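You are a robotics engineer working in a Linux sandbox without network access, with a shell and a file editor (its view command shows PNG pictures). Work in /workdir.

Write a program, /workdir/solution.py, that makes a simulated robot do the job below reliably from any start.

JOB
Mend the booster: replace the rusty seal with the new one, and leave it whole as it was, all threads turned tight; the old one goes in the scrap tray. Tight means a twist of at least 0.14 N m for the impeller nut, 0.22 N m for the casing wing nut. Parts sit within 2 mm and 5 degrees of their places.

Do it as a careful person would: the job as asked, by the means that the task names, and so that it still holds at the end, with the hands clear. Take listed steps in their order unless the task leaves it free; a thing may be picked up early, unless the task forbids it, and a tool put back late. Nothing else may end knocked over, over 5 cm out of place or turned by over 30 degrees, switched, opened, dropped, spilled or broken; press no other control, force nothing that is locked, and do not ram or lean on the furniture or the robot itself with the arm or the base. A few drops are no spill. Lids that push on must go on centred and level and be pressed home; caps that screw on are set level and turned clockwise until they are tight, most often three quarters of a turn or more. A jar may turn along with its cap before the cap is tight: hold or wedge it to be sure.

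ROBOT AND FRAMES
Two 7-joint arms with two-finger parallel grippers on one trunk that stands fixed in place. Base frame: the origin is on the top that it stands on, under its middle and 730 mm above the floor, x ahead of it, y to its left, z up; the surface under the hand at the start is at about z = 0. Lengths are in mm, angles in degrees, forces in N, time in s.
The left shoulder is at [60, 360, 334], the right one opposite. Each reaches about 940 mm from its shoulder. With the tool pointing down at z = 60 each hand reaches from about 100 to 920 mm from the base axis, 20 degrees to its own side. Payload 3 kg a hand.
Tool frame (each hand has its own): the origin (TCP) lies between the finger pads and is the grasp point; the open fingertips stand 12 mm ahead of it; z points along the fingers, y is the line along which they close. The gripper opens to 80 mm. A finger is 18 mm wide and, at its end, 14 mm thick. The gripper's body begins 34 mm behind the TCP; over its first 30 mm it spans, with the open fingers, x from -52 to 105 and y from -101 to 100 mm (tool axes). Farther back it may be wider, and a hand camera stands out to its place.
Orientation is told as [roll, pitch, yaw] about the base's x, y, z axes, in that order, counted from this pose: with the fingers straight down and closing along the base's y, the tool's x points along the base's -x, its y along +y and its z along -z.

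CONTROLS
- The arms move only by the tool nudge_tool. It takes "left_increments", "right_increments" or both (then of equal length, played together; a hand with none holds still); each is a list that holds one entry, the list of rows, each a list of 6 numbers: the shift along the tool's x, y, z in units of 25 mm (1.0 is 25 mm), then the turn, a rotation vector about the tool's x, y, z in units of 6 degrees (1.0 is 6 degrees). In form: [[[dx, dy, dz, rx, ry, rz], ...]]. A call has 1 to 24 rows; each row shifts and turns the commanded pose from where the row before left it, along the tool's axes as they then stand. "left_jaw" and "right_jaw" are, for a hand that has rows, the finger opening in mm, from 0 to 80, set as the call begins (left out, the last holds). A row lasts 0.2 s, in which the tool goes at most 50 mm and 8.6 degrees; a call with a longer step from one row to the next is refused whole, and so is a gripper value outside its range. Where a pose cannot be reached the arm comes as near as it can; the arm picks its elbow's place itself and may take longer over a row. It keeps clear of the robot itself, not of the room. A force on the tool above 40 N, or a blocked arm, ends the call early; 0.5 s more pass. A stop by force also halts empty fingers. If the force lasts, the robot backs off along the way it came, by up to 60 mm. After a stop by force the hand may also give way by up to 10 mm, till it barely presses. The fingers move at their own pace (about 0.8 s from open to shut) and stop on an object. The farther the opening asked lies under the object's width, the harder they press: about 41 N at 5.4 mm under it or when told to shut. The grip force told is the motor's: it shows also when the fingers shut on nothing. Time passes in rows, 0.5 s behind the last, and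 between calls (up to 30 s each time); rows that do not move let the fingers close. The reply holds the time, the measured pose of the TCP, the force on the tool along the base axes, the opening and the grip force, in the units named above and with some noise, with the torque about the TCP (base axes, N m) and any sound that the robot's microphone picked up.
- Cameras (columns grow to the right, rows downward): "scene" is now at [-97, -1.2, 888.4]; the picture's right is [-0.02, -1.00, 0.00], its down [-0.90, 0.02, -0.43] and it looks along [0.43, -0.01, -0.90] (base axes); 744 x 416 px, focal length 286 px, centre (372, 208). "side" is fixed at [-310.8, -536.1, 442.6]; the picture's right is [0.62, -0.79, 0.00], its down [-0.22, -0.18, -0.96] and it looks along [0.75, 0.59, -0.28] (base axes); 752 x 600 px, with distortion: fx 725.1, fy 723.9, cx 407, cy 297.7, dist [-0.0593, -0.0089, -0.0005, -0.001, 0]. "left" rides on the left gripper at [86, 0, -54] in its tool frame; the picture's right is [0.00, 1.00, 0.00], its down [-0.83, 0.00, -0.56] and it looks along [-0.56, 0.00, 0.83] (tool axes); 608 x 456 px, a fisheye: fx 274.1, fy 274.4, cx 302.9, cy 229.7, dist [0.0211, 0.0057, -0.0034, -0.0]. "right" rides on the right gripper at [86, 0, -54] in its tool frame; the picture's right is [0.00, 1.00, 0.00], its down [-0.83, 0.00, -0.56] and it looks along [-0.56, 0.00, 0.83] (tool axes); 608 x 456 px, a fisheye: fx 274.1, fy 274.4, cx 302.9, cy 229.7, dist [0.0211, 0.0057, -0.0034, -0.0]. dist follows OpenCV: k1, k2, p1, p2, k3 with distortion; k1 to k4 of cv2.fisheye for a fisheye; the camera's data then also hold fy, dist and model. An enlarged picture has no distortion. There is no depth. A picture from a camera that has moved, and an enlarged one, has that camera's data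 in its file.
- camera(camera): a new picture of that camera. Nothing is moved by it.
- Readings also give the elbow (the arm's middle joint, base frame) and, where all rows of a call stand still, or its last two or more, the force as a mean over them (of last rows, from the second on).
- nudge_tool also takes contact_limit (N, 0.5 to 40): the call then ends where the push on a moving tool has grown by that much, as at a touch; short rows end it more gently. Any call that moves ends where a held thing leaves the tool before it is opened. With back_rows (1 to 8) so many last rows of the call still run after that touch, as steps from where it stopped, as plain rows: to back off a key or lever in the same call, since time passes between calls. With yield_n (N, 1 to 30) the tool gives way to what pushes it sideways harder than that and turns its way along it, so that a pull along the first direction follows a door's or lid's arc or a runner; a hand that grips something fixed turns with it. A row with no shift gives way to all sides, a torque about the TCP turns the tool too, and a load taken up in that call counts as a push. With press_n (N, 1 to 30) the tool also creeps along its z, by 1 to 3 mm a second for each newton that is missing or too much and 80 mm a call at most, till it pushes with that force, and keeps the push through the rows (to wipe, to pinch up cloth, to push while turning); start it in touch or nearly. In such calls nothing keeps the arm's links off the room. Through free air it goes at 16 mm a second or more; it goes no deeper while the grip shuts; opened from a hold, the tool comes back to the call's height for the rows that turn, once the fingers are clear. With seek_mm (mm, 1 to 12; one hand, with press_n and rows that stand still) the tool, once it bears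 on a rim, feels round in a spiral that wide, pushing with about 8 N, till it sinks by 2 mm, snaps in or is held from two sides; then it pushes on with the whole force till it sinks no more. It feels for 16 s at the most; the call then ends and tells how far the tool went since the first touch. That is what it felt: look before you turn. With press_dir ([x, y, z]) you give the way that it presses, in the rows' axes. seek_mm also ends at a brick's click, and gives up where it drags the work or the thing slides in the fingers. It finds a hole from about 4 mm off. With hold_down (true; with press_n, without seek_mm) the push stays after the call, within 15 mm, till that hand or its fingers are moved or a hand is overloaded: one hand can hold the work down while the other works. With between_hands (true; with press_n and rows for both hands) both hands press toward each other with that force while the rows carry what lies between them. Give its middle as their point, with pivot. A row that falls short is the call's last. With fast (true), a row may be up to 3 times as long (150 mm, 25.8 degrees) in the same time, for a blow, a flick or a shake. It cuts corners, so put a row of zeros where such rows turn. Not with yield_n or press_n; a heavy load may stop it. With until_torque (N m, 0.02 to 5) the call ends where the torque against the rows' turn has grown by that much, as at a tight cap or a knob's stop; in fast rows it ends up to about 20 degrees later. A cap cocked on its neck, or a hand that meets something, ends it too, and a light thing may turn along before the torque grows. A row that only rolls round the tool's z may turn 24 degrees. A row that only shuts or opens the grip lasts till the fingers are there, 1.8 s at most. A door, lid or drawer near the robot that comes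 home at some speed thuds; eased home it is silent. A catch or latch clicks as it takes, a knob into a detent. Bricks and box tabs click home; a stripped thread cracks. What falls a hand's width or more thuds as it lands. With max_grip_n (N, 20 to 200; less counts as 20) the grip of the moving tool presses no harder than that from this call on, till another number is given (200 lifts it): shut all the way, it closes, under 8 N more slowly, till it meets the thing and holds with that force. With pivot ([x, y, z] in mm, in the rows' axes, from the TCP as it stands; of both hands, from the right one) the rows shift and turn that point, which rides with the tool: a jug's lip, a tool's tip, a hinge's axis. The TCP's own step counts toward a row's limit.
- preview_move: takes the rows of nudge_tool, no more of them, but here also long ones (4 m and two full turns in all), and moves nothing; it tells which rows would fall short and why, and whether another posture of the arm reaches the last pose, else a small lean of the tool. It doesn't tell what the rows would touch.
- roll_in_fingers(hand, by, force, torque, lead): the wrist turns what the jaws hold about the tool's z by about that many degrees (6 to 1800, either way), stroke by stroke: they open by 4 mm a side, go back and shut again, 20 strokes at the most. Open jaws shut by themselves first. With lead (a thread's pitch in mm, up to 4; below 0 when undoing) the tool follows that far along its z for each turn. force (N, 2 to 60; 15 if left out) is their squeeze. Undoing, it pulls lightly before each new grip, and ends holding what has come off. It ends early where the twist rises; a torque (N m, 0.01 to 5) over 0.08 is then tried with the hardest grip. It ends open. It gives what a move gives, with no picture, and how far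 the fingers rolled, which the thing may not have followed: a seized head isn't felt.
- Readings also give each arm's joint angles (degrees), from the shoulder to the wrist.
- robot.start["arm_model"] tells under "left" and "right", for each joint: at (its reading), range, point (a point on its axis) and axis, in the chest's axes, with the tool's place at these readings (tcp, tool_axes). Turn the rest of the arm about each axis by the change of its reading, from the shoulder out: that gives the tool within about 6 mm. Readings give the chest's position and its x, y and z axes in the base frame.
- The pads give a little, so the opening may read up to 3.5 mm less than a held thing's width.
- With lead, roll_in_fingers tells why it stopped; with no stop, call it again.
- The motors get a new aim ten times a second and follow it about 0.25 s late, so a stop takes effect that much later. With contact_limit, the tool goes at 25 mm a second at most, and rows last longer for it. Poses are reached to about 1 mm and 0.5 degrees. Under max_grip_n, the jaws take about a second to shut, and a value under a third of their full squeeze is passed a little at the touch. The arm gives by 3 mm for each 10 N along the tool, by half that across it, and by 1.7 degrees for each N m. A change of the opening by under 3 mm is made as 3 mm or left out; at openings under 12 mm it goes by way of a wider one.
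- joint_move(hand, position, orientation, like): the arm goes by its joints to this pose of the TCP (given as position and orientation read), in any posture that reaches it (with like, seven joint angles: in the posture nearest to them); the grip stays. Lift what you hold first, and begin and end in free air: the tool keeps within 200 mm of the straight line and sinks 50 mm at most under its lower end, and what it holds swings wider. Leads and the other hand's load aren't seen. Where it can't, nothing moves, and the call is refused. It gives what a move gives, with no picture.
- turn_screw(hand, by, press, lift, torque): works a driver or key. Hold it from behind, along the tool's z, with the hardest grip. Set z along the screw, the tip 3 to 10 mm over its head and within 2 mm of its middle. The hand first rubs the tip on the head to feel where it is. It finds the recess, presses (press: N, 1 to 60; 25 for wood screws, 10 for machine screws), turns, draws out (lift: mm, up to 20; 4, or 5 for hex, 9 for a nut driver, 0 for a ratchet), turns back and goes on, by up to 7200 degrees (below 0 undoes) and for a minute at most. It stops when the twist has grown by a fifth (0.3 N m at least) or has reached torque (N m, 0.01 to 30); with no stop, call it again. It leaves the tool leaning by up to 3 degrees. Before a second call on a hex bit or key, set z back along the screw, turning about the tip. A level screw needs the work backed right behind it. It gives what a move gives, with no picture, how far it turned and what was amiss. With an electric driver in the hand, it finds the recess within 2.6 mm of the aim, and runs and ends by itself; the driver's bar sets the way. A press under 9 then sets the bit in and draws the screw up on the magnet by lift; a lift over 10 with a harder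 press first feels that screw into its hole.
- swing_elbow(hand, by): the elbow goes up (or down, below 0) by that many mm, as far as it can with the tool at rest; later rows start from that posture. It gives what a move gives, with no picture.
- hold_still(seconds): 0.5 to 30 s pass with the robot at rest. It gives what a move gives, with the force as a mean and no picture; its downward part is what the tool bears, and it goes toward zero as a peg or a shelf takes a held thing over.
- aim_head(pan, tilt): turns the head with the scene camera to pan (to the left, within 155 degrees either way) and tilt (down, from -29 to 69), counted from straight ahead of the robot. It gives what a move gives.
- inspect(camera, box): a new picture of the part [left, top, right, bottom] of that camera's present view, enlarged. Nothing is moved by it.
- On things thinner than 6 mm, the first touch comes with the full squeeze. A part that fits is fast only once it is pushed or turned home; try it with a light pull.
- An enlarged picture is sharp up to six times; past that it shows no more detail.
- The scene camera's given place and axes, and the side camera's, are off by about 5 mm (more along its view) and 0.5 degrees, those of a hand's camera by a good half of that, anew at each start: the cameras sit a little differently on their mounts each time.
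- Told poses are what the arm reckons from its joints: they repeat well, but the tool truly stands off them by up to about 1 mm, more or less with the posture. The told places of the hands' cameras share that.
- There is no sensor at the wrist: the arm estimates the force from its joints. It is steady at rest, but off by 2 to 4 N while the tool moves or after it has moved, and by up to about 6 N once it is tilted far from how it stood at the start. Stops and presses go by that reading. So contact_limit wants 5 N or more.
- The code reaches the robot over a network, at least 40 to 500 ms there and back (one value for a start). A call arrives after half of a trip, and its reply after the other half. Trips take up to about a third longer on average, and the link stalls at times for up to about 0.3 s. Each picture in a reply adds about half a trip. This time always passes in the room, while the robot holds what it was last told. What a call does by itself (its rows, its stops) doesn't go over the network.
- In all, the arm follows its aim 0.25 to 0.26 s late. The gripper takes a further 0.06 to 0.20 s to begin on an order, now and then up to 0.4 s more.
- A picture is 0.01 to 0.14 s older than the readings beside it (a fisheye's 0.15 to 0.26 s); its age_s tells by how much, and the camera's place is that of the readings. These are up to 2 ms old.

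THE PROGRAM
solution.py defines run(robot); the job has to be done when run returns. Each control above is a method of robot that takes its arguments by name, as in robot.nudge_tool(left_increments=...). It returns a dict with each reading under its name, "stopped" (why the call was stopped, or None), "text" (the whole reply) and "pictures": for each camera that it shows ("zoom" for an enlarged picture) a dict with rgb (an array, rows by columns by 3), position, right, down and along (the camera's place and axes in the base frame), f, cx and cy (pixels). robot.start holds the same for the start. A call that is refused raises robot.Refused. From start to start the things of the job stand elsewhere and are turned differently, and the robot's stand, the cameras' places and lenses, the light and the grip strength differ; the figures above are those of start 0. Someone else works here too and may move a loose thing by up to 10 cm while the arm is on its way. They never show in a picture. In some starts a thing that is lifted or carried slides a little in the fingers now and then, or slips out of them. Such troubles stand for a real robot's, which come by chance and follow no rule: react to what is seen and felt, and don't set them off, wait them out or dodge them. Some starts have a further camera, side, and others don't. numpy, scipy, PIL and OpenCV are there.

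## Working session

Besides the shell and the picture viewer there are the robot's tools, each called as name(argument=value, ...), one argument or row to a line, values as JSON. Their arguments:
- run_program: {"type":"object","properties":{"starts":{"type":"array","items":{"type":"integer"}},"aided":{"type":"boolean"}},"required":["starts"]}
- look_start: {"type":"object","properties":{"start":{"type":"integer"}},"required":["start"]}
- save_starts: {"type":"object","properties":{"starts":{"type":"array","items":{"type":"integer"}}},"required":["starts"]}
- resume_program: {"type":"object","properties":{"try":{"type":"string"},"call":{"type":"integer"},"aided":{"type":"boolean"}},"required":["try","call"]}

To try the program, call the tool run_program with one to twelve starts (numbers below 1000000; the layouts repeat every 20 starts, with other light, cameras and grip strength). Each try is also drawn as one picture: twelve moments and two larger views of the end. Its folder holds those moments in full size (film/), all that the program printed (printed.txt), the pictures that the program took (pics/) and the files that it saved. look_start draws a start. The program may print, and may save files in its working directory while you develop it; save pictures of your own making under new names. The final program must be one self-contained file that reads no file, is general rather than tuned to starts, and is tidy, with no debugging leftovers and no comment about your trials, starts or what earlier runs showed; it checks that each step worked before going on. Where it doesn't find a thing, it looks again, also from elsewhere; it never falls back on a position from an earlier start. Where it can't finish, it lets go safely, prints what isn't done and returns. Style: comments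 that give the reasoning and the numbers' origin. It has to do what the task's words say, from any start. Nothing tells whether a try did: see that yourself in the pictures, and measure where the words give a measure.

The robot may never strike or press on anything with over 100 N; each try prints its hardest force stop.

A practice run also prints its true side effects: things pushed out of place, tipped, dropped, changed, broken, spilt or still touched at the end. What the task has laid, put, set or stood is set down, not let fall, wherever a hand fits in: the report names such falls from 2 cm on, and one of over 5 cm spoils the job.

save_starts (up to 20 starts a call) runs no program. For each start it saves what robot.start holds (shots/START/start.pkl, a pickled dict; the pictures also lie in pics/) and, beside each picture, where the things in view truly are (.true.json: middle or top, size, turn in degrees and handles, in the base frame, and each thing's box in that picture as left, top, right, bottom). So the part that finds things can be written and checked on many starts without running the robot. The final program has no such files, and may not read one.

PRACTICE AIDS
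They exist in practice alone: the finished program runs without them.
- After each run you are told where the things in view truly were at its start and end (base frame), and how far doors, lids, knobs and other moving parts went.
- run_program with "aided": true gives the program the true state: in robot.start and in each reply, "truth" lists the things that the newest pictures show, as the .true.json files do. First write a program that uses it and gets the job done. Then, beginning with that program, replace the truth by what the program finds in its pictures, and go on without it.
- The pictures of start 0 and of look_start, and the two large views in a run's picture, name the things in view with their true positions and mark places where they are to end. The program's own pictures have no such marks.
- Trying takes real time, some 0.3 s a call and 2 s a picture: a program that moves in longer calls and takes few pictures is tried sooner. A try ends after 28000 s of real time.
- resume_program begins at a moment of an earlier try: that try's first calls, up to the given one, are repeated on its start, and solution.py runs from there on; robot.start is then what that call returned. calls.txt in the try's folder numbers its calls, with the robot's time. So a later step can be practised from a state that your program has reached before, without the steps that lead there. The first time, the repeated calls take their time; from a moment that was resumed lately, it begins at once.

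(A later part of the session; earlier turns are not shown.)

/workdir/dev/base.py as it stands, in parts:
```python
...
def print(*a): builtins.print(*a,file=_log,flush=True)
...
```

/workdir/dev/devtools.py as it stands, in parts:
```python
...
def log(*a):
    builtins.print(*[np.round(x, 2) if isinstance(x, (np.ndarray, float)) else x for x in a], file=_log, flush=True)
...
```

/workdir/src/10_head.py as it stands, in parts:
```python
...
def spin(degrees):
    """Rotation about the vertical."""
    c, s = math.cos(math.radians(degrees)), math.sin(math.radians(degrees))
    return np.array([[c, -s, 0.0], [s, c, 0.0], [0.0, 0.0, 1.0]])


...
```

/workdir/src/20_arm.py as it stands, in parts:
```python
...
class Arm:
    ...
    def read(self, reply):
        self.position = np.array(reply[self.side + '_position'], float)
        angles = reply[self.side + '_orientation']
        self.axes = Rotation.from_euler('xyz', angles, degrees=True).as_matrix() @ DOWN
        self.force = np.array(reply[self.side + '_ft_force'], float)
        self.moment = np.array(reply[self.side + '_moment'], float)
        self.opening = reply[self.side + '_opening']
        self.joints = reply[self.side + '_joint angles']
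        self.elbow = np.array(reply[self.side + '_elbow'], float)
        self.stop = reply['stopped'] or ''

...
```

View /tmp/m2.png

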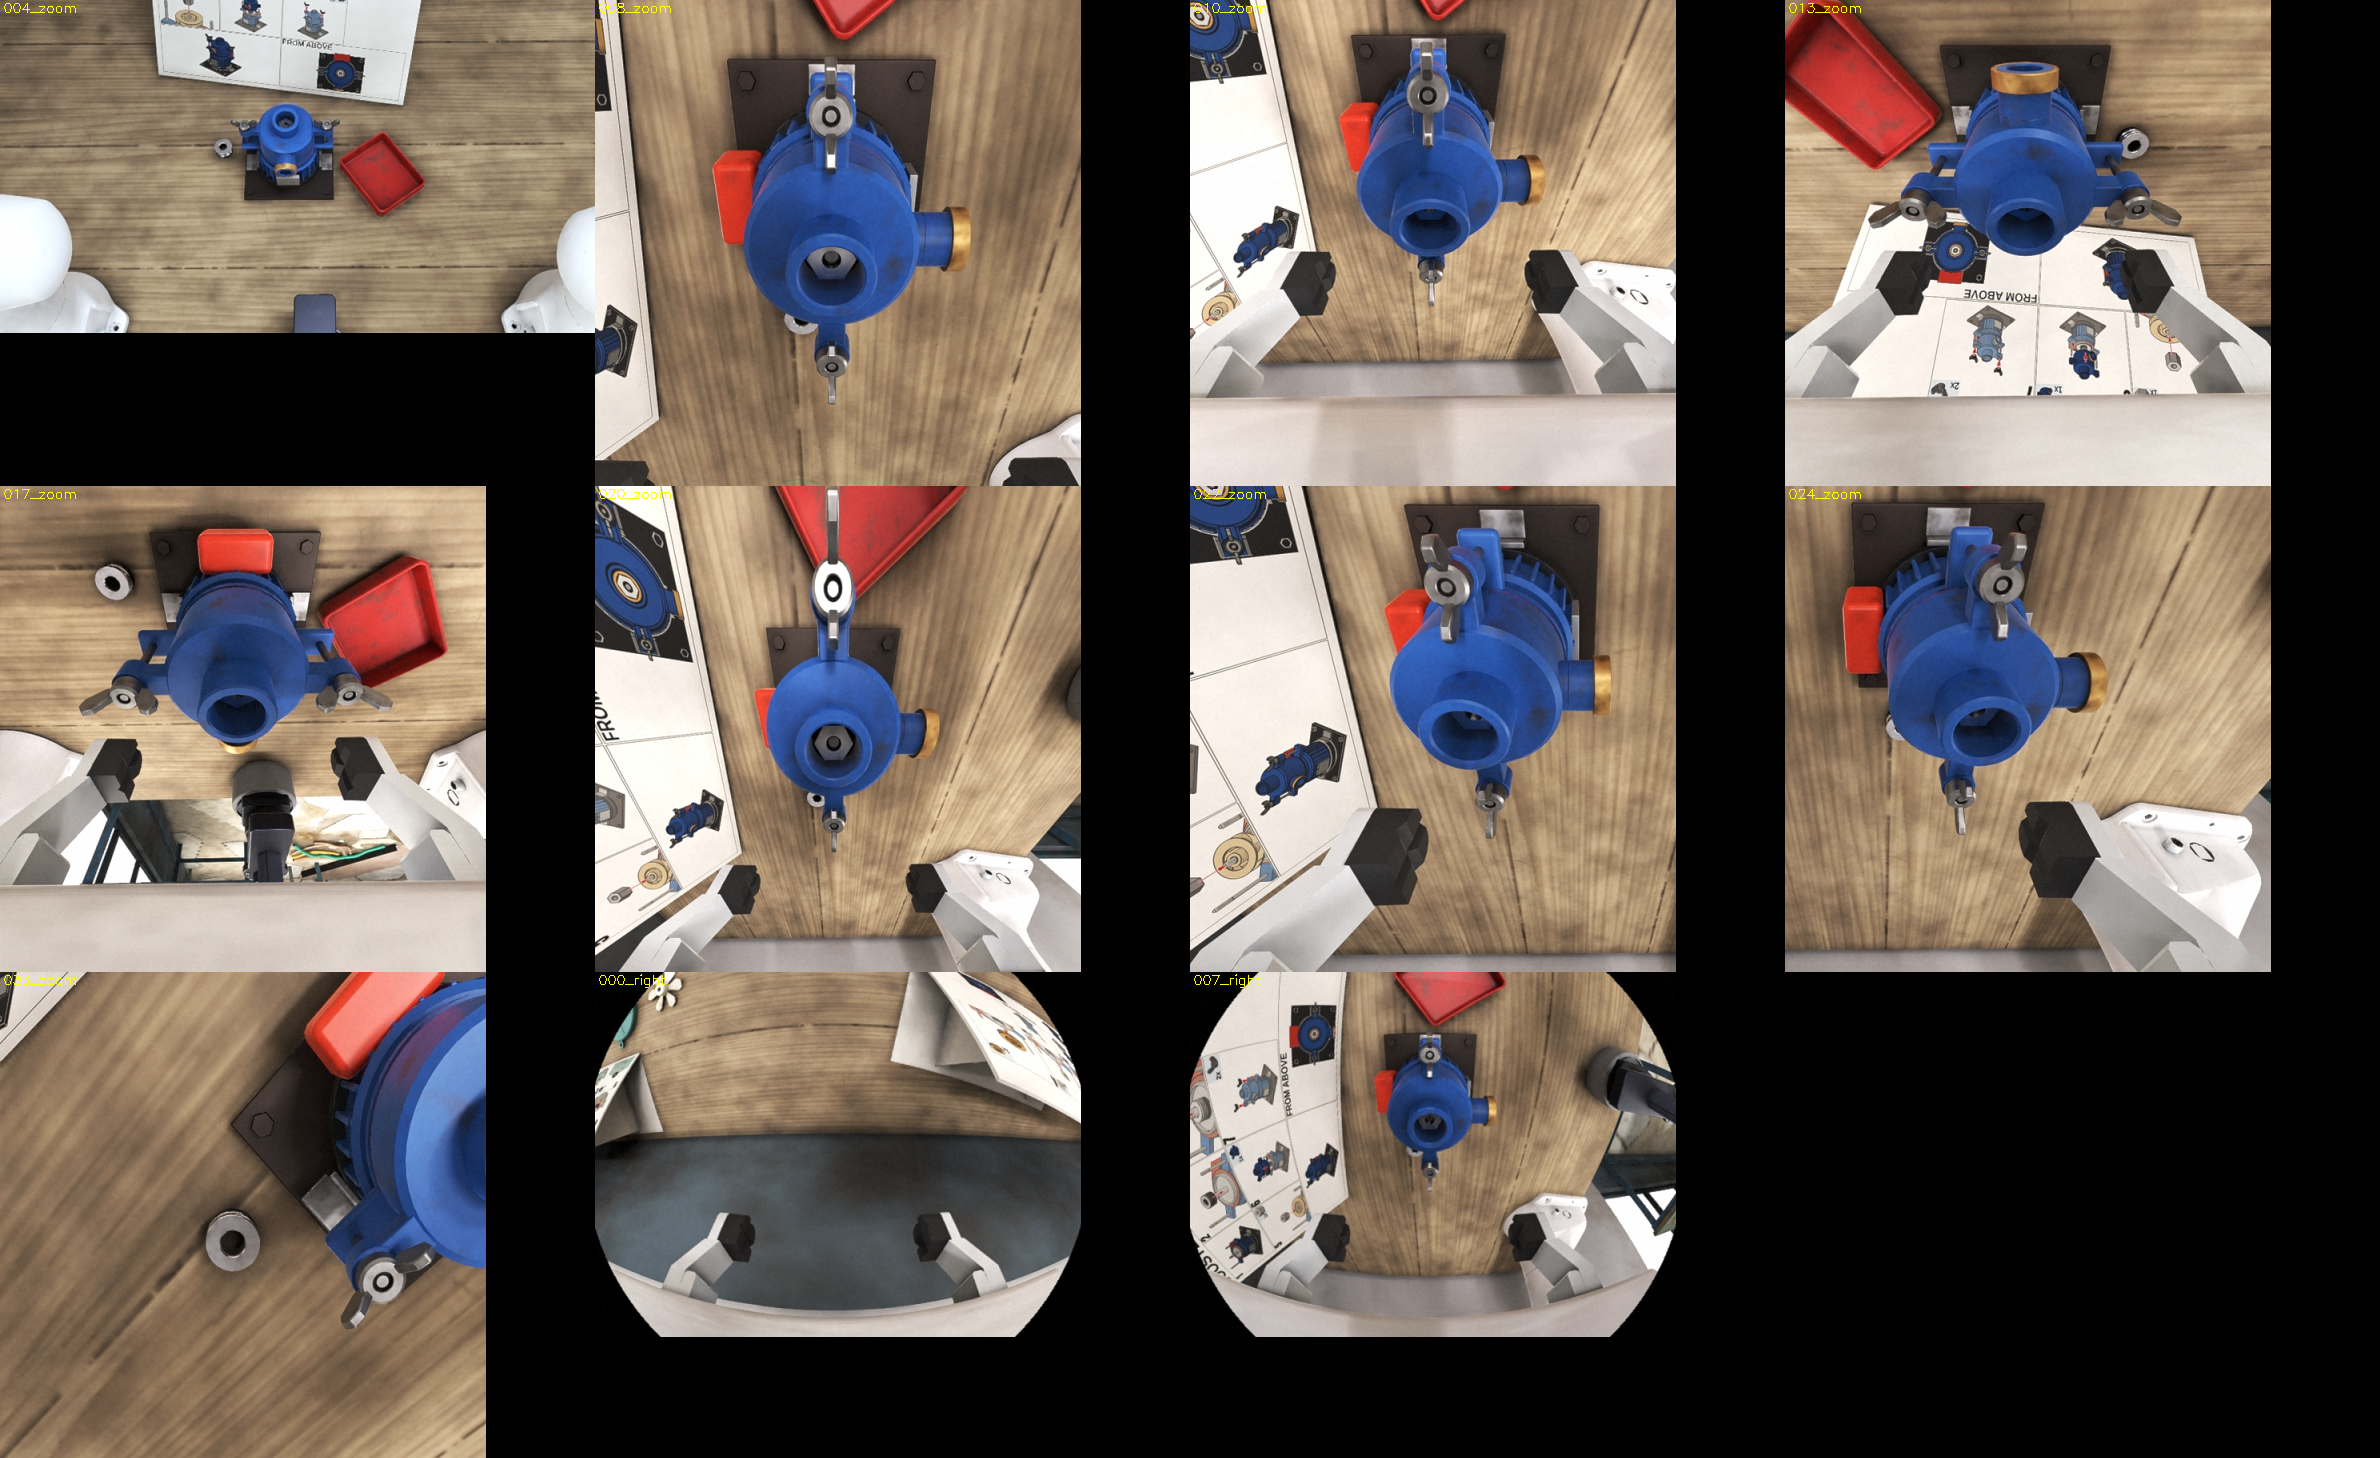

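```bash
cd /workdir
cat > src/30_vision.py <<'E'
# ------------------------------------------------------------------ pictures

class View:
    """A picture with its camera. `error` is the camera's shift and turn, in its own axes."""

    def __init__(self, picture, error=np.zeros(6)):
        self.picture = picture
        self.rgb = np.asarray(picture['rgb'], np.float32)
        self.tensors = {}
        self.correct(error)

    def correct(self, error):
        told = np.array([self.picture[key] for key in ('right', 'down', 'along')], float).T
        self.place = np.array(self.picture['position'], float) + told @ error[:3]
        self.axes = told @ Rotation.from_rotvec(error[3:], degrees=True).as_matrix()

    def project(self, points):
        x, y, z = np.moveaxis((np.asarray(points, float) - self.place) @ self.axes, -1, 0)
        lens = self.picture
        if lens.get('model') == 'fisheye':
            off = np.maximum(np.hypot(x, y), 1e-9)
            angle = np.arctan2(off, z)
            scale = angle * np.polyval([*lens['dist'][::-1], 1.0], angle ** 2) / off
        else:
            scale = 1 / np.maximum(z, 1e-3)
        return np.stack([lens['cx'] + lens['f'] * x * scale,
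                         lens['cy'] + lens.get('fy', lens['f']) * y * scale], -1)

    def scale(self, point):
        """Pixels per mm at a point."""
        ends = self.project([point, point + self.axes[:, 0]])
        return float(np.linalg.norm(ends[1] - ends[0]))

    def edges(self, blur):
        """Colour structure tensor, scaled so that a step of n grey levels gives n squared."""
        blur = round(max(blur, 0.8), 1)
        if blur not in self.tensors:
            soft = cv2.GaussianBlur(self.rgb, (0, 0), blur)
            gain = math.sqrt(2 * math.pi * (blur ** 2 + 1)) / 8  # Sobel's weights add up to 8
            dx, dy = (cv2.Sobel(soft, cv2.CV_32F, i, 1 - i) * gain for i in (1, 0))
            self.tensors[blur] = np.dstack([(dx * dx).mean(2), (dx * dy).mean(2), (dy * dy).mean(2)])
        return self.tensors[blur]

    def contrast(self, pixels, normals, blur):
        """Edge strength across and along the given normals."""
        xx, xy, yy = np.moveaxis(sample(self.edges(blur), pixels), -1, 0)
        nx, ny = normals[..., 0], normals[..., 1]
        across = np.maximum(xx * nx * nx + 2 * xy * nx * ny + yy * ny * ny, 0)
        return np.sqrt(across), np.sqrt(np.maximum(xx + yy - across, 0))

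    def outline(self, strokes):
        """Middles and normals in the picture of short 3-D strokes [..., 2, 3]."""
        ends = self.project(strokes)
        run = ends[..., 1, :] - ends[..., 0, :]
        run /= np.maximum(np.linalg.norm(run, axis=-1, keepdims=True), 1e-9)
        return ends.mean(-2), run[..., ::-1] * [1, -1]


def sample(image, pixels):
    pixels = np.clip(pixels, -9, 9999).astype(np.float32)
    return cv2.remap(image, pixels[..., 0], pixels[..., 1], cv2.INTER_LINEAR)


def circle(radius, z, centre=(0.0, 0.0), count=None):
    """A level circle as short strokes."""
    count = count or int(12 + 2 * radius)
    angles = (np.arange(count)[:, None] + [0.45, 0.55]) * 2 * math.pi / count
    return np.stack([centre[0] + radius * np.cos(angles), centre[1] + radius * np.sin(angles),
                     np.full(angles.shape, float(z))], -1)


def line(start, end, count):
    shares = (np.arange(count)[:, None, None] + np.array([0.45, 0.55])[:, None]) / count
    return np.array(start, float) + shares * (np.array(end, float) - start)


def attitude(where):
    """Axes of a part at [x, y, z, yaw, tilt about base x, tilt about base y]."""
    return Rotation.from_rotvec([where[4], where[5], 0.0], degrees=True).as_matrix() @ spin(where[3])


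def placed(strokes, where):
    return strokes @ attitude(where).T + where[:3]


def match(view, strokes, reach, blur=1.0):
    """For each stroke the nearest edge within `reach` pixels: its place, normal and weight."""
    middles, normals = view.outline(strokes)
    steps = np.arange(-reach - 0.5, reach + 0.6, 0.5)
    pixels = middles[:, None] + steps[:, None] * normals[:, None]
    across, along = view.contrast(pixels, normals[:, None], blur)
    before, here, after = across[:, :-2], across[:, 1:-1], across[:, 2:]
    # An edge peaks across the stroke and runs within 27 degrees of it; under 5 levels it is grain.
    peak = (here >= before) & (here > after) & (here > 5) & (here > 2 * along[:, 1:-1])
    merit = peak * here / (here + 15) * np.exp(-0.5 * (steps[1:-1] / reach) ** 2)
    rows, best = np.arange(len(merit)), merit.argmax(1)
    a, b, c = before[rows, best], here[rows, best], after[rows, best]
    shift = steps[1:-1][best] + 0.25 * (a - c) / np.minimum(a - 2 * b + c, -1e-6) * peak[rows, best]
    return middles + shift[:, None] * normals, normals, peak[rows, best] * b / (b + 15)


def misfit(view, strokes, matched):
    found, normals, weights = matched
    return weights * ((view.project(strokes.mean(1)) - found) * normals).sum(1)


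def refine(view, strokes, where, freedom):
    """Pull an outline onto the picture's edges.

    Each row of `freedom` is a change of `where` that is to be expected. Returns the pose and the
    share of the outline that lies on an edge.
    """
    freedom = np.atleast_2d(np.array(freedom, float))
    amounts = np.zeros(len(freedom))
    scale = view.scale(where[:3])
    for reach in (1.2, 0.8, 0.5, 0.35):  # mm
        matched = match(view, placed(strokes, where + amounts @ freedom), max(reach * scale, 1.5))
        amounts = least_squares(
            lambda a: np.append(misfit(view, placed(strokes, where + a @ freedom), matched), 0.5 * a),
            amounts, loss='soft_l1', f_scale=0.5, max_nfev=12).x
    where = where + amounts @ freedom
    weights = match(view, placed(strokes, where), max(0.3 * scale, 1.0))[2]
    return where, float((weights > 0).mean())


def search(view, strokes, starts, shifts, blur):
    """Score the outline at each start pose, moved by each shift. Returns (score, pose), best first."""
    ranked = []
    for where in starts:
        base = placed(strokes, where)
        normals = view.outline(base)[1]
        scores = []
        for part in np.array_split(shifts, 1 + len(shifts) // 4000):
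            pixels = view.project(base.mean(1) + part[:, None])
            across, along = view.contrast(pixels, normals, blur * view.scale(where[:3]))
            scores.append((across / (across + 20) - 0.7 * along / (along + 20)).mean(1))
        scores = np.concatenate(scores)
        best = scores.argmax()
        ranked.append((float(scores[best]), where + np.append(shifts[best], [0, 0, 0])))
    return sorted(ranked, key=lambda entry: -entry[0])


def grid(reach, step):
    """Level shifts that fill a disc."""
    ticks = np.arange(-math.floor(reach / step), math.floor(reach / step) + 1) * step
    x, y = np.meshgrid(ticks, ticks)
    return np.stack([x, y, 0 * x], -1)[np.hypot(x, y) <= reach]


E
cat > dev/off.py <<'E'
# offline helpers
import sys,json,glob,os,math,numpy as np,cv2
src=''.join(open(f).read() for f in sorted(glob.glob('/workdir/src/*.py')))
exec(compile(src,'src','exec'),globals())
np.set_printoptions(suppress=True,linewidth=200,precision=2)
def loadpic(f):
    d=json.load(open(f[:-4]+'.json'));d['rgb']=cv2.imread(f)[:,:,::-1].copy();return d
def runpics(run):
    meta=json.load(open(f'/workdir/runs/{run}/pics.json'))
    fs=[f for f in sorted(glob.glob(f'/workdir/runs/{run}/pics/*.png'),key=lambda f:int(os.path.basename(f).split('_')[0])) if not os.path.basename(f).startswith('000')]
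    assert len(fs)>=len(meta),(len(fs),len(meta))
    for m,f in zip(meta,fs[len(fs)-len(meta):]):
        m['file']=f
    return meta
def pic(m):
    d=dict(m['pic']);d['rgb']=cv2.imread(m['file'])[:,:,::-1].copy();return d
def tru(m,name): return [t for t in (m['truth'] or []) if name in t['name']]
def draw(view,strokes,half=None,out=600,weights=None):
    mid,n=view.outline(strokes)
    c=(mid.min(0)+mid.max(0))/2;half=half or (mid.max(0)-mid.min(0)).max()*0.62
    k=out/(2*half);M=np.array([[k,0,-k*(c[0]-half)],[0,k,-k*(c[1]-half)]])
    im=cv2.warpAffine(view.rgb.astype(np.uint8)[:,:,::-1].copy(),M,(out,out),flags=cv2.INTER_CUBIC)
    for i,p in enumerate(mid@M[:,:2].T+M[:,2]):
        cv2.circle(im,(int(p[0]*16),int(p[1]*16)),20,(0,255,0) if weights is None or weights[i]>0 else (0,0,255),-1,cv2.LINE_AA,4)
    return im
def sheet(ims,n,out='/tmp/m1.png',labels=None):
    H=max(i.shape[0] for i in ims);W=max(i.shape[1] for i in ims);R=(len(ims)+n-1)//n
    M=np.zeros((R*H,n*W,3),np.uint8)
    for k,i in enumerate(ims):
        y,x=k//n*H,k%n*W;M[y:y+i.shape[0],x:x+i.shape[1]]=i
        if labels: cv2.putText(M,str(labels[k]),(x+3,y+14),0,0.5,(0,255,255),1)
    cv2.imwrite(out,M)
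E
cat > /tmp/a.py <<'E'
exec(open('/workdir/dev/off.py').read())
M=runpics('010_start0')
print(M[1]['pic'],M[2]['pic'],M[3]['pic'])
ims=[]
for m in M[3:10:1]:
    if m['tag'] not in('cal0','cal2','cal4','cal5'):continue
    v=View(pic(m))
    mod=np.concatenate([circle(18,150),circle(13.5,150),circle(36.5,132),circle(8,136.5,(0,58)),circle(8,136.5,(0,-58)),circle(3.7,136.5,(0,58)),circle(3.7,136.5,(0,-58))])
    s,w=search(v,mod,[np.array([305,40,0,0,0,0.])],grid(8,.5),.5)[0]
    w,q=refine(v,mod,w,np.diag([2,2,0,2,0,0])[[0,1,3]])
    print(m['tag'],s,w,q)
    ims.append(draw(v,placed(mod,w),out=1000))
sheet(ims,2)
E
python3 /tmp/a.py
```

```text
{'position': [-96.5, -0.1, 888.8], 'right': [-0.0017, -1.0, 0.0], 'down': [-0.899, 0.0015, -0.438], 'along': [0.438, -0.0007, -0.899], 'f': 759.5, 'cx': 395.9, 'cy': 182.2, 'age_s': 0.093} {'position': [305.7, -45.4, 314.7], 'right': [-1.0, -0.0009, -0.0031], 'down': [-0.0024, 0.8296, 0.5583], 'along': [0.002, 0.5583, -0.8296], 'f': 274.1, 'cx': 302.9, 'cy': 229.7, 'fy': 274.4, 'dist': [0.0211, 0.0057, -0.0034, -0.0], 'model': 'fisheye', 'age_s': 0.215} {'position': [305.7, -45.3, 314.8], 'right': [-1.0, -0.0006, -0.0031], 'down': [-0.0022, 0.8296, 0.5584], 'along': [0.0022, 0.5584, -0.8296], 'f': 549.0, 'cx': 301.3, 'cy': 414.8, 'age_s': 0.2}
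cal0 0.3247420194621008 [308.28  38.15   0.    -0.14   0.     0.  ] 0.5150375939849624
cal2 0.27009287509458296 [304.96  38.     0.    -0.24   0.     0.  ] 0.3684210526315789
cal4 0.3322718942431607 [307.52  36.39   0.    -0.07   0.     0.  ] 0.39849624060150374
cal5 0.27903707077649925 [308.91  39.51   0.    -0.04   0.     0.  ] 0.4323308270676692
```

View /tmp/m1.png

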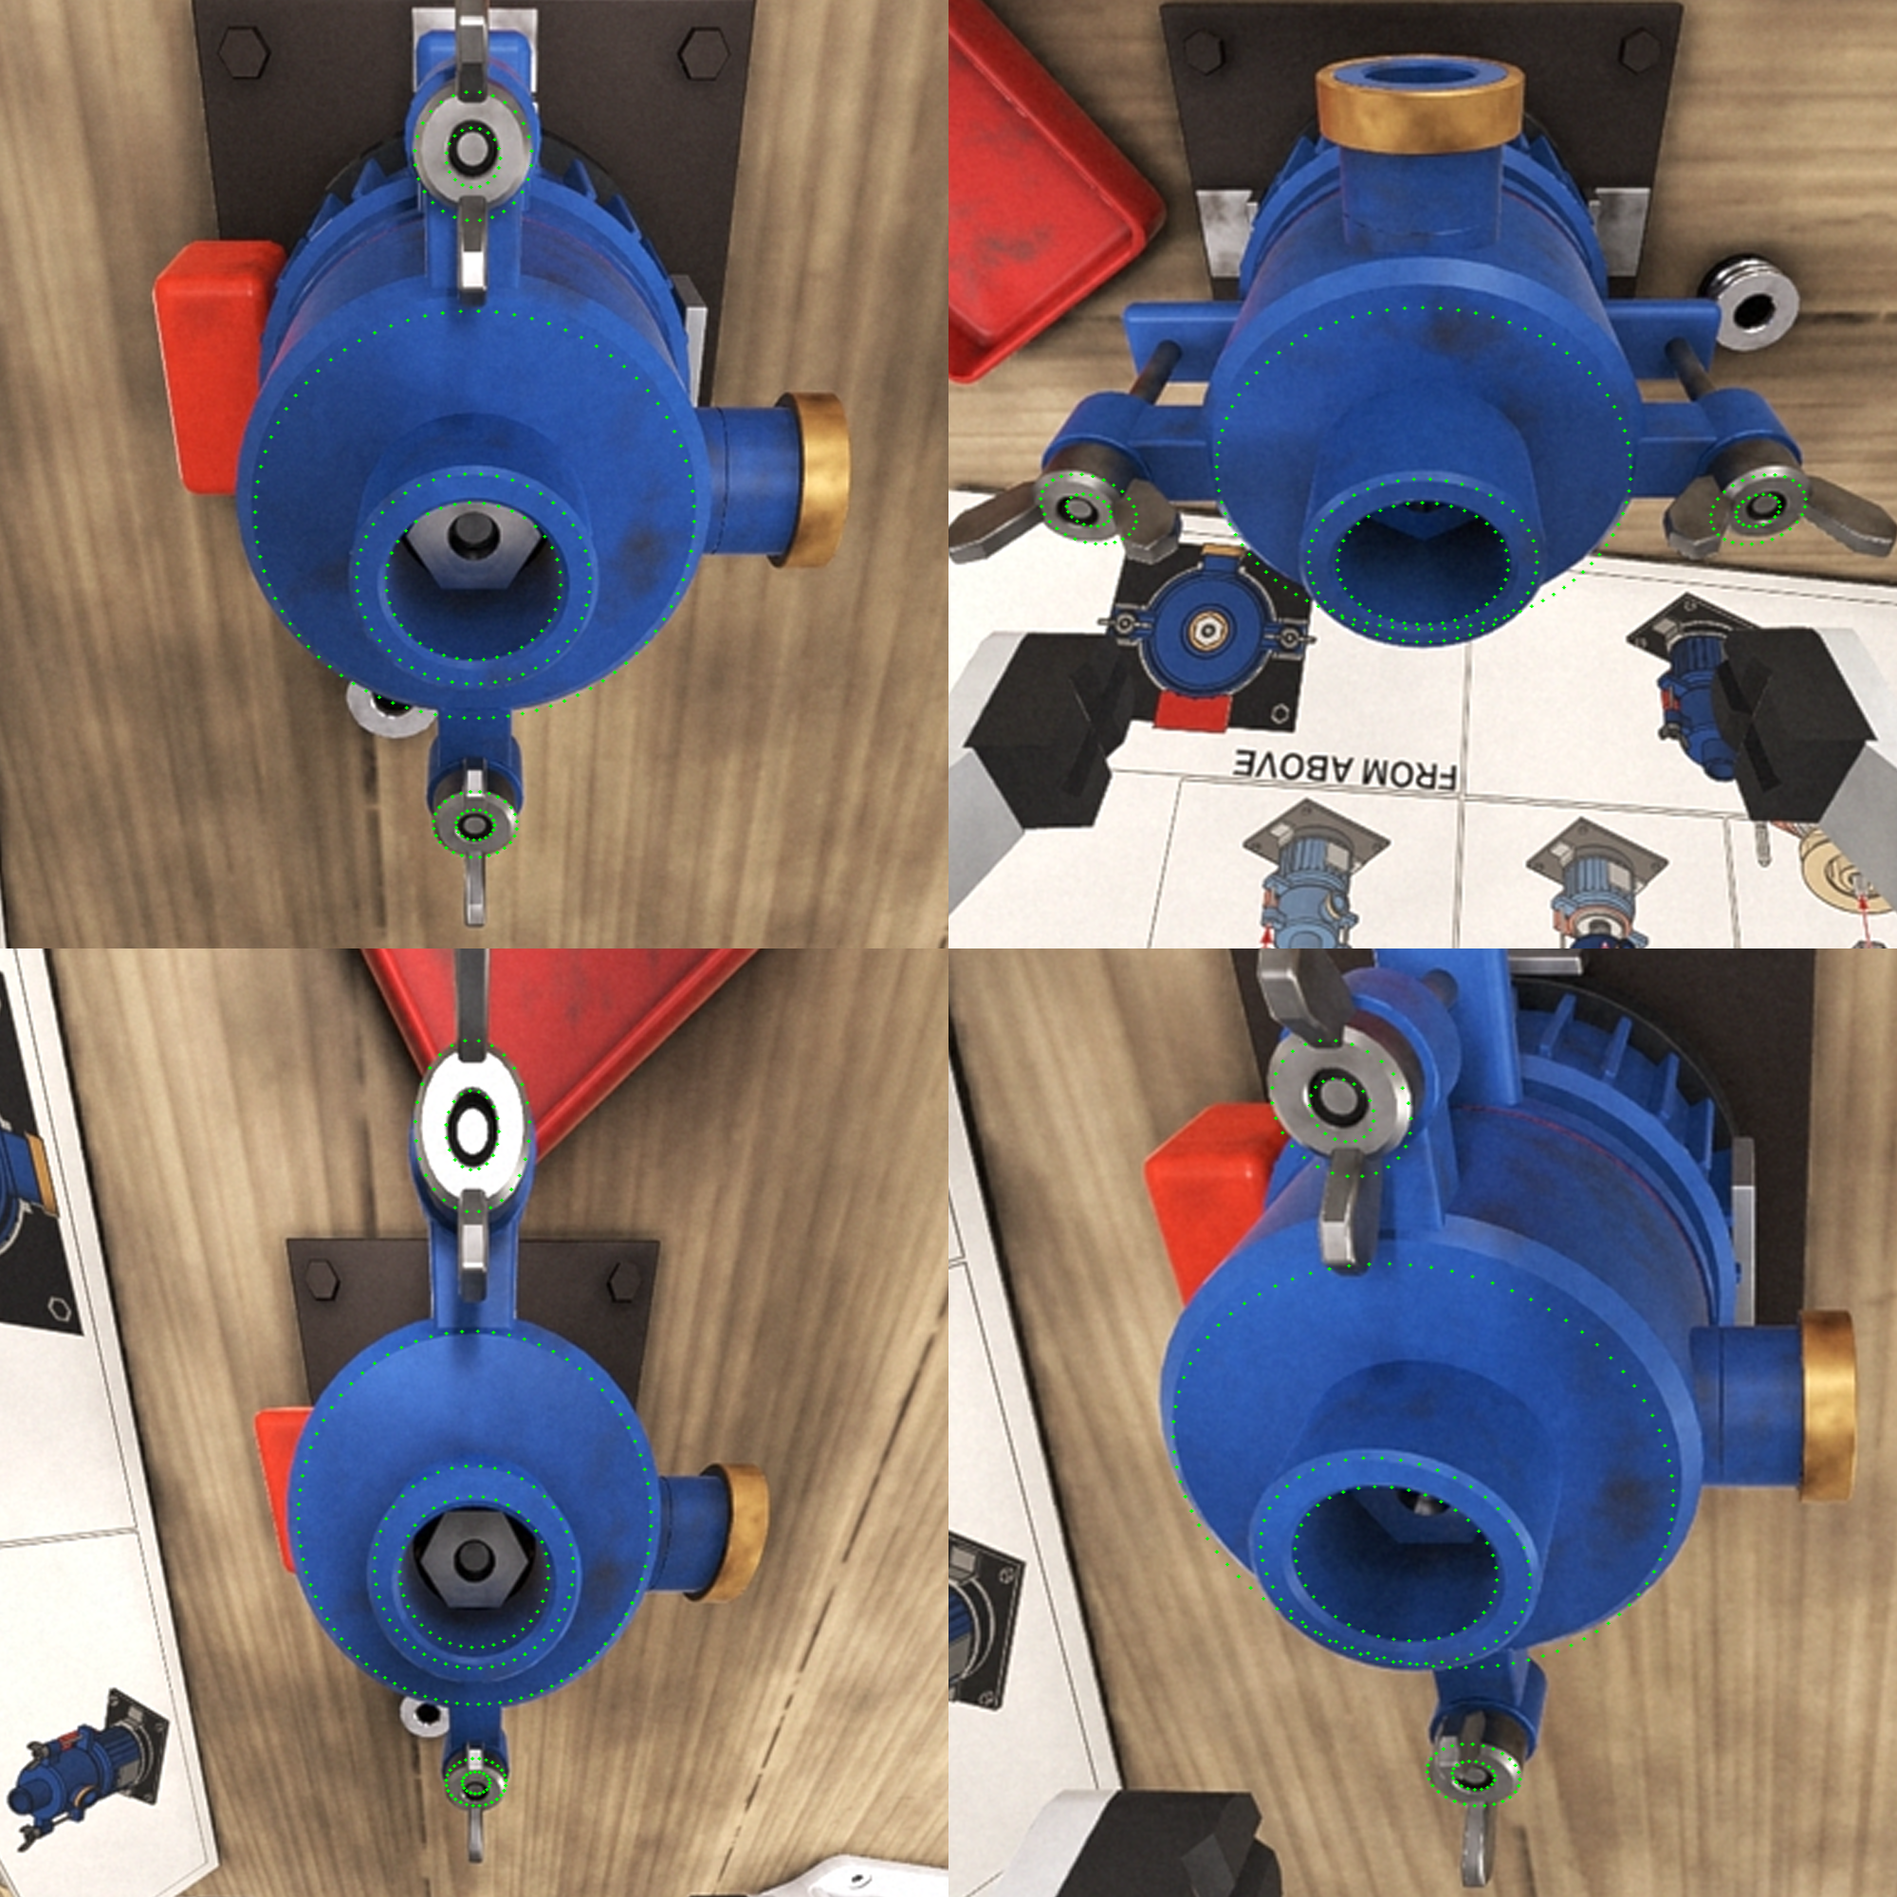

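```bash
cd /workdir; cat >> src/30_vision.py <<'E'
def calibrate(views, strokes, where):
    """The hand camera's mounting error and a fixed part's pose, from views all round that part."""
    def unpack(values):
        for view in views:
            view.correct(values[:6])
        return where + [values[6], values[7], 0, values[8], 0, 0]

    expected = np.array([3, 3, 3, 0.3, 0.3, 0.3, 9, 9, 9])  # the mount's stated tolerance
    values = np.zeros(9)
    for reach in (7.0, 2.0, 0.0, 0.0):
        here = unpack(values)
        matches = []
        for view in views:
            # At first the views disagree by millimetres, so each finds the part on its own.
            own = here
            if reach:
                own = search(view, strokes, [here], grid(reach, 0.5), 0.5)[0][1]
                own = refine(view, strokes, own, np.diag([1, 1, 2, 1, 0, 0])[:4])[0]
            matches.append(match(view, placed(strokes, own), max(0.4 * view.scale(here[:3]), 1.5)))

        def misfits(trial):
            outline = placed(strokes, unpack(trial))
            return np.concatenate([trial / expected]
                                  + [misfit(v, outline, m) for v, m in zip(views, matches)])

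        values = least_squares(misfits, values, loss='soft_l1', f_scale=0.5, max_nfev=25).x
    shares = [(m[2] > 0).mean() for m in matches]
    return values[:6], unpack(values), shares


E
cat > /tmp/a.py <<'E'
exec(open('/workdir/dev/off.py').read())
import pickle,time
def hubs(r,z): return np.concatenate([circle(r,z,(0,58)),circle(r,z,(0,-58))])
mod=np.concatenate([circle(18,150),circle(19,149),circle(13.5,149),circle(40,126),hubs(8,135),hubs(3.3,135.5)])
def rz(views,where,rs,zs,centres=((0,0),)):
    out=np.zeros((len(zs),len(rs)))
    for v in views:
        for c in centres:
          for i,z in enumerate(zs):
            st=np.array([placed(circle(r,z,c,48),where) for r in rs])
            mid,n=v.outline(st);a,b=v.contrast(mid,n,0.8)
            out[i]+=(a/(a+15)-b/(b+15)).mean(1)
    return out/len(views)/len(centres)
acc=0;acc2=0
rs=np.arange(10,46,.15);zs=np.arange(152,120,-.15);rs2=np.arange(0.5,11,.05);zs2=np.arange(138,126,-.05)
for s in (0,4,7,11,12):
    M=runpics(f'010_start{s}')
    vs=[View(pic(m)) for m in M if m['tag'].startswith('cal')]
    c=tru(M[3],'casing wing')
    C=np.mean([t['centre'] for t in c],0)
    t0=time.time()
    e,w,q=calibrate(vs,mod,np.array([C[0],C[1],0,0,0,0.]))
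    print(s,C,e,w,np.array(q),time.time()-t0)
    acc=acc+rz(vs,w,rs,zs);acc2=acc2+rz(vs,w,rs2,zs2,((0,58),(0,-58)))
def show(acc,rs,zs,n=10):
    from scipy.ndimage import maximum_filter
    pk=np.argwhere((acc==maximum_filter(acc,5)));pk=sorted(pk,key=lambda p:-acc[tuple(p)])[:n]
    for i,j in pk: print('  r %.2f z %.2f  %.2f'%(rs[j],zs[i],acc[i,j]/5))
    return cv2.resize(cv2.applyColorMap(np.clip(acc/acc.max()*255,0,255).astype(np.uint8),cv2.COLORMAP_JET),None,fx=3,fy=3)
sheet([show(acc,rs,zs),show(acc2,rs2,zs2)],2)
E
python3 /tmp/a.py
```

```text
0 [305.  40. 137.] [ 0.97 -0.34  4.72 -0.38  0.61  0.27] [305.14  40.3    0.    -0.02   0.     0.  ] [0.75 0.71 0.7  0.7  0.75 0.74 0.7 ] 0.8069069385528564
4 [305.  40. 137.] [ 1.19  2.05 -1.09 -0.02 -0.12 -0.13] [304.14  39.29   0.     0.26   0.     0.  ] [0.76 0.71 0.7  0.67 0.74 0.71 0.74] 0.7107441425323486
7 [205.  90. 137.] [-0.65  0.14 -4.14 -0.06 -0.06 -0.21] [205.2   90.19   0.    -0.     0.     0.  ] [0.75 0.69 0.69 0.6  0.82 0.73 0.72] 0.6711440086364746
11 [305.  40. 137.] [ 0.18  0.24  3.21 -0.08  0.1  -0.22] [304.56  40.15   0.     0.13   0.     0.  ] [0.71 0.7  0.68 0.58 0.66 0.7  0.69] 0.6983413696289062
12 [255.  90. 137.] [-0.91  2.77  1.66  0.23 -0.25  0.06] [255.04  89.81   0.    -0.09   0.     0.  ] [0.74 0.69 0.65 0.61 0.81 0.73 0.71] 0.6991069316864014
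  r 13.45 z 148.85  0.51
  r 19.00 z 149.00  0.41
  r 14.35 z 150.35  0.40
  r 39.70 z 123.80  0.39
  r 17.80 z 149.90  0.36
  r 36.85 z 127.10  0.34
  r 16.45 z 145.70  0.24
  r 13.00 z 141.05  0.20
  r 12.70 z 143.30  0.20
  r 19.30 z 143.45  0.19
  r 3.50 z 135.65  0.38
  r 1.75 z 135.10  0.37
  r 8.05 z 134.55  0.26
  r 6.55 z 136.05  0.23
  r 9.25 z 128.30  0.19
  r 8.20 z 127.40  0.16
  r 3.00 z 126.20  0.03
  r 2.95 z 126.05  0.03
  r 1.70 z 128.40  0.03
  r 5.40 z 129.00  0.03
```

View /tmp/m1.png

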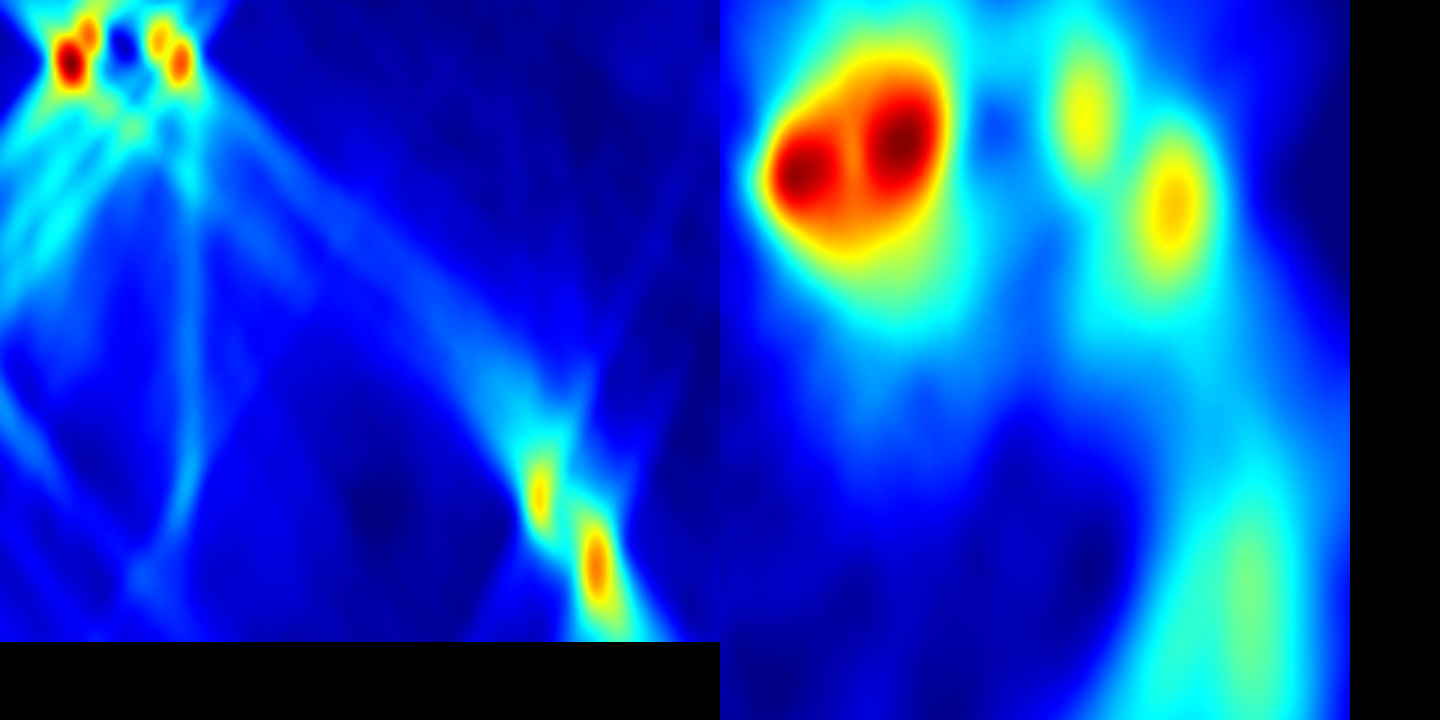

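```bash
cd /workdir; cat >> dev/off.py <<'E'
def tune(obs,build,p,reach=0.4):
    """obs: [(view,where)], build(p)->strokes"""
    p=np.array(p,float)
    for it in range(2):
        ms=[match(v,placed(build(p),w),max(reach*v.scale(w[:3]),1.5)) for v,w in obs]
        p0=p.copy()
        p=least_squares(lambda q:np.concatenate([(q-p0)*2]+[misfit(v,placed(build(q),w),m) for (v,w),m in zip(obs,ms)]),p,loss='soft_l1',f_scale=.5).x
    return p,np.mean([(m[2]>0).mean() for m in ms])
E
cat > /tmp/a.py <<'E'
exec(open('/workdir/dev/off.py').read())
def hubs(r,z,d=58): return np.concatenate([circle(r,z,(0,d),20),circle(r,z,(0,-d),20)])
P=[[13.5,149],[14.5,150],[18,150],[19,149],[37,127],[40,124]];H=[[3.5,135.7,58],[1.75,135.1,58],[6.6,136,58],[8,134.6,58]]
data={}
for s in (0,4,7,11,12,15,16,18,14,3):
    M=runpics(f'010_start{s}')
    data[s]=([View(pic(m)) for m in M if m['tag'].startswith('cal')],np.mean([t['centre'] for t in tru(M[3],'casing wing')],0))
for it in range(2):
    mod=np.concatenate([circle(*p,count=48) for p in P]+[hubs(*h) for h in H])
    obs=[]
    for s,(vs,C) in data.items():
        e,w,q=calibrate(vs,mod,np.array([C[0],C[1],0,0,0,0.]))
        obs+=[(v,w) for v in vs]
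        if it==1:
            d=np.array([refine(v,mod,w,np.diag([1,1,1,1,0,0])[:2])[0]-w for v in vs])
            print(s,e,w[:4]-[*C[:2],0,0],'%.2f'%min(q),'res',np.abs(d[:,:2]).max(1))
    r=[tune(obs,lambda p:circle(*p,count=48),p) for p in P];P=[x[0] for x in r];print([(x[0],round(x[1],2)) for x in r])
    r=[tune(obs,lambda p:hubs(*p),p) for p in H];H=[x[0] for x in r];print([(x[0],round(x[1],2)) for x in r])
E
python3 /tmp/a.py | sed 's/np.float64//g; s/array//g'
```

```text
[(([ 13.4 , 148.98]), (0.93)), (([ 14.26, 150.29]), (0.74)), (([ 17.97, 150.01]), (0.82)), (([ 19.  , 148.94]), (0.88)), (([ 36.94, 127.15]), (0.68)), (([ 39.93, 123.76]), (0.75))]
[(([  3.38, 135.51,  58.02]), (0.89)), (([  1.98, 135.15,  58.  ]), (0.86)), (([  6.78, 135.99,  57.99]), (0.6)), (([  8.01, 134.68,  58.02]), (0.61))]
0 [ 1.01 -0.36  4.8  -0.37  0.58  0.27] [ 0.2   0.27  0.   -0.04] 0.77 res [0.04 0.23 0.08 0.08 0.1  0.09 0.12]
4 [ 1.28  2.09 -1.    0.02 -0.15 -0.1 ] [-0.82 -0.72  0.    0.21] 0.76 res [0.17 0.11 0.12 0.09 0.18 0.19 0.21]
7 [-0.61  0.12 -4.07 -0.04 -0.09 -0.21] [ 0.26  0.19  0.   -0.04] 0.75 res [0.1  0.17 0.05 0.06 0.16 0.14 0.14]
11 [ 0.29  0.16  3.24 -0.08  0.04 -0.2 ] [-0.35  0.13  0.    0.06] 0.70 res [0.04 0.13 0.13 0.1  0.15 0.1  0.18]
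12 [-0.91  2.73  1.8   0.24 -0.26  0.07] [ 0.1  -0.18  0.   -0.12] 0.72 res [0.07 0.07 0.11 0.11 0.03 0.05 0.05]
15 [-1.11 -5.64 -1.67  0.21  0.39  0.13] [ 0.35 -0.12  0.   -0.16] 0.71 res [0.15 0.01 0.03 0.03 0.19 0.13 0.25]
16 [ 0.1  -1.26  4.86  0.32  0.41  0.22] [ 0.36 -0.06  0.   -0.1 ] 0.73 res [0.13 0.15 0.1  0.08 0.04 0.14 0.18]
18 [-1.16 -0.97  0.18 -0.13  0.26  0.13] [-0.07 -0.2   0.   -0.16] 0.76 res [0.11 0.2  0.02 0.03 0.15 0.11 0.19]
14 [ 2.59 -0.99  1.82  0.69 -0.29 -0.05] [-0.29  0.16  0.   -0.15] 0.77 res [0.16 0.11 0.1  0.08 0.11 0.15 0.17]
3 [ 2.71 -1.4   8.07 -0.28  0.03 -0.32] [-0.25 -0.41  0.    0.  ] 0.73 res [0.06 0.08 0.26 0.25 0.02 0.08 0.1 ]
[(([ 13.39, 148.99]), (0.93)), (([ 14.23, 150.31]), (0.75)), (([ 17.96, 150.03]), (0.82)), (([ 18.98, 148.95]), (0.88)), (([ 36.92, 127.16]), (0.69)), (([ 39.91, 123.74]), (0.75))]
[(([  3.38, 135.5 ,  58.  ]), (0.89)), (([  1.98, 135.14,  57.97]), (0.87)), (([  6.78, 136.  ,  57.97]), (0.6)), (([  8.01, 134.68,  57.99]), (0.61))]
```

```bash
cd /workdir
cat > /tmp/a.py <<'E'
exec(open('/workdir/dev/off.py').read())
def T(s): 
    d={}
    for t in json.load(open(f'/workdir/shots/{s}/pics/000_scene.true.json'))['things']: d.setdefault(t['name'],t)
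    return d
def col(v,P):
    c=sample(v.rgb,v.project(np.array(P,float))[None])[0];c=np.median(c,0);L=np.log(c+8);return np.array([L[0]-L[2],L[0]-L[1],L.mean()])
for s in range(0,20,2):
    v=View(loadpic(f'/workdir/shots/{s}/pics/000_scene.png'));t=T(s)
    w=col(v,grid(200,10)+[300,0,0]);c=np.array(t['blue booster casing']['centre'])+[11.3,0,11]
    lf=t['booster pump leaflet'];tr=t['scrap tray']
    print(s,'wood',w,'blue',col(v,grid(30,4)+c)-w,'tray',col(v,grid(25,4)+tr['top'])-w,'leaf',col(v,grid(60,6)*[.1,2,0]+lf['centre'])-w)
print()
for s in (0,4,7,11,12,15,16,18,14,3):
    M=runpics(f'010_start{s}');v=View(pic(M[2]));w=col(v,grid(250,10)+[250,0,0]);print(s,'hand wood',w)
# leaflet geometry from start 0..3 zoomed scene + hand
ims=[]
for s in (0,3,16,15):
    M=runpics(f'010_start{s}');lf=tru(M[0],'leaflet')[0]
    v=View(pic(M[0]))
    c=[(-96.5,-210,0),(-96.5,210,0),(92,210,265),(92,-210,265)]
    mod=np.concatenate([line(c[i],c[(i+1)%4],30) for i in range(4)])
    ims.append(draw(v,placed(mod,np.array([*lf['centre'][:2],0,lf['yaw']+90,0,0])),out=700))
sheet(ims,4)
E
python3 /tmp/a.py
```

```text
0 wood [0.28 0.16 4.51] blue [-1.42 -0.67 -0.28] tray [ 0.85  0.94 -0.43] leaf [-0.27 -0.17  0.75]
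2 wood [0.49 0.22 4.75] blue [-1.43 -0.67 -0.45] tray [ 0.74  0.89 -0.47] leaf [-0.36 -0.18  0.43]
4 wood [0.44 0.2  4.73] blue [-1.43 -0.67 -0.34] tray [ 0.71  0.86 -0.44] leaf [-0.35 -0.17  0.68]
6 wood [0.49 0.23 4.58] blue [-1.46 -0.68 -0.35] tray [ 0.83  0.97 -0.41] leaf [-0.39 -0.2   0.75]
8 wood [0.36 0.17 4.64] blue [-1.49 -0.69 -0.34] tray [ 0.95  1.05 -0.53] leaf [-0.32 -0.16  0.68]
10 wood [0.3  0.14 4.7 ] blue [-1.4  -0.65 -0.33] tray [ 0.77  0.89 -0.38] leaf [-0.32 -0.18  0.69]
12 wood [0.28 0.19 4.68] blue [-1.45 -0.71 -0.26] tray [ 0.84  0.93 -0.42] leaf [-0.25 -0.16  0.65]
14 wood [0.54 0.27 4.66] blue [-1.46 -0.69 -0.35] tray [ 0.85  0.98 -0.47] leaf [-0.35 -0.2   0.64]
16 wood [0.4  0.22 4.48] blue [-1.48 -0.7  -0.32] tray [ 0.76  0.89 -0.31] leaf [-0.32 -0.18  0.76]
18 wood [0.33 0.17 4.67] blue [-1.4  -0.62 -0.31] tray [ 0.76  0.9  -0.38] leaf [-0.29 -0.15  0.73]

0 hand wood [0.37 0.23 4.67]
4 hand wood [0.39 0.19 4.74]
7 hand wood [0.25 0.26 4.3 ]
11 hand wood [0.45 0.25 4.49]
12 hand wood [0.15 0.14 4.31]
15 hand wood [0.32 0.21 4.49]
16 hand wood [-0.31 -0.22  3.94]
18 hand wood [0.31 0.15 4.46]
14 hand wood [0.34 0.21 4.6 ]
3 hand wood [0.37 0.18 4.76]Traceback (most recent call last):
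  File "/tmp/a.py", line 19, in <module>
    M=runpics(f'010_start{s}');lf=tru(M[0],'leaflet')[0]
                                  ~~~~~~~~~~~~~~~~~~~^^^
IndexError: list index out of range
```

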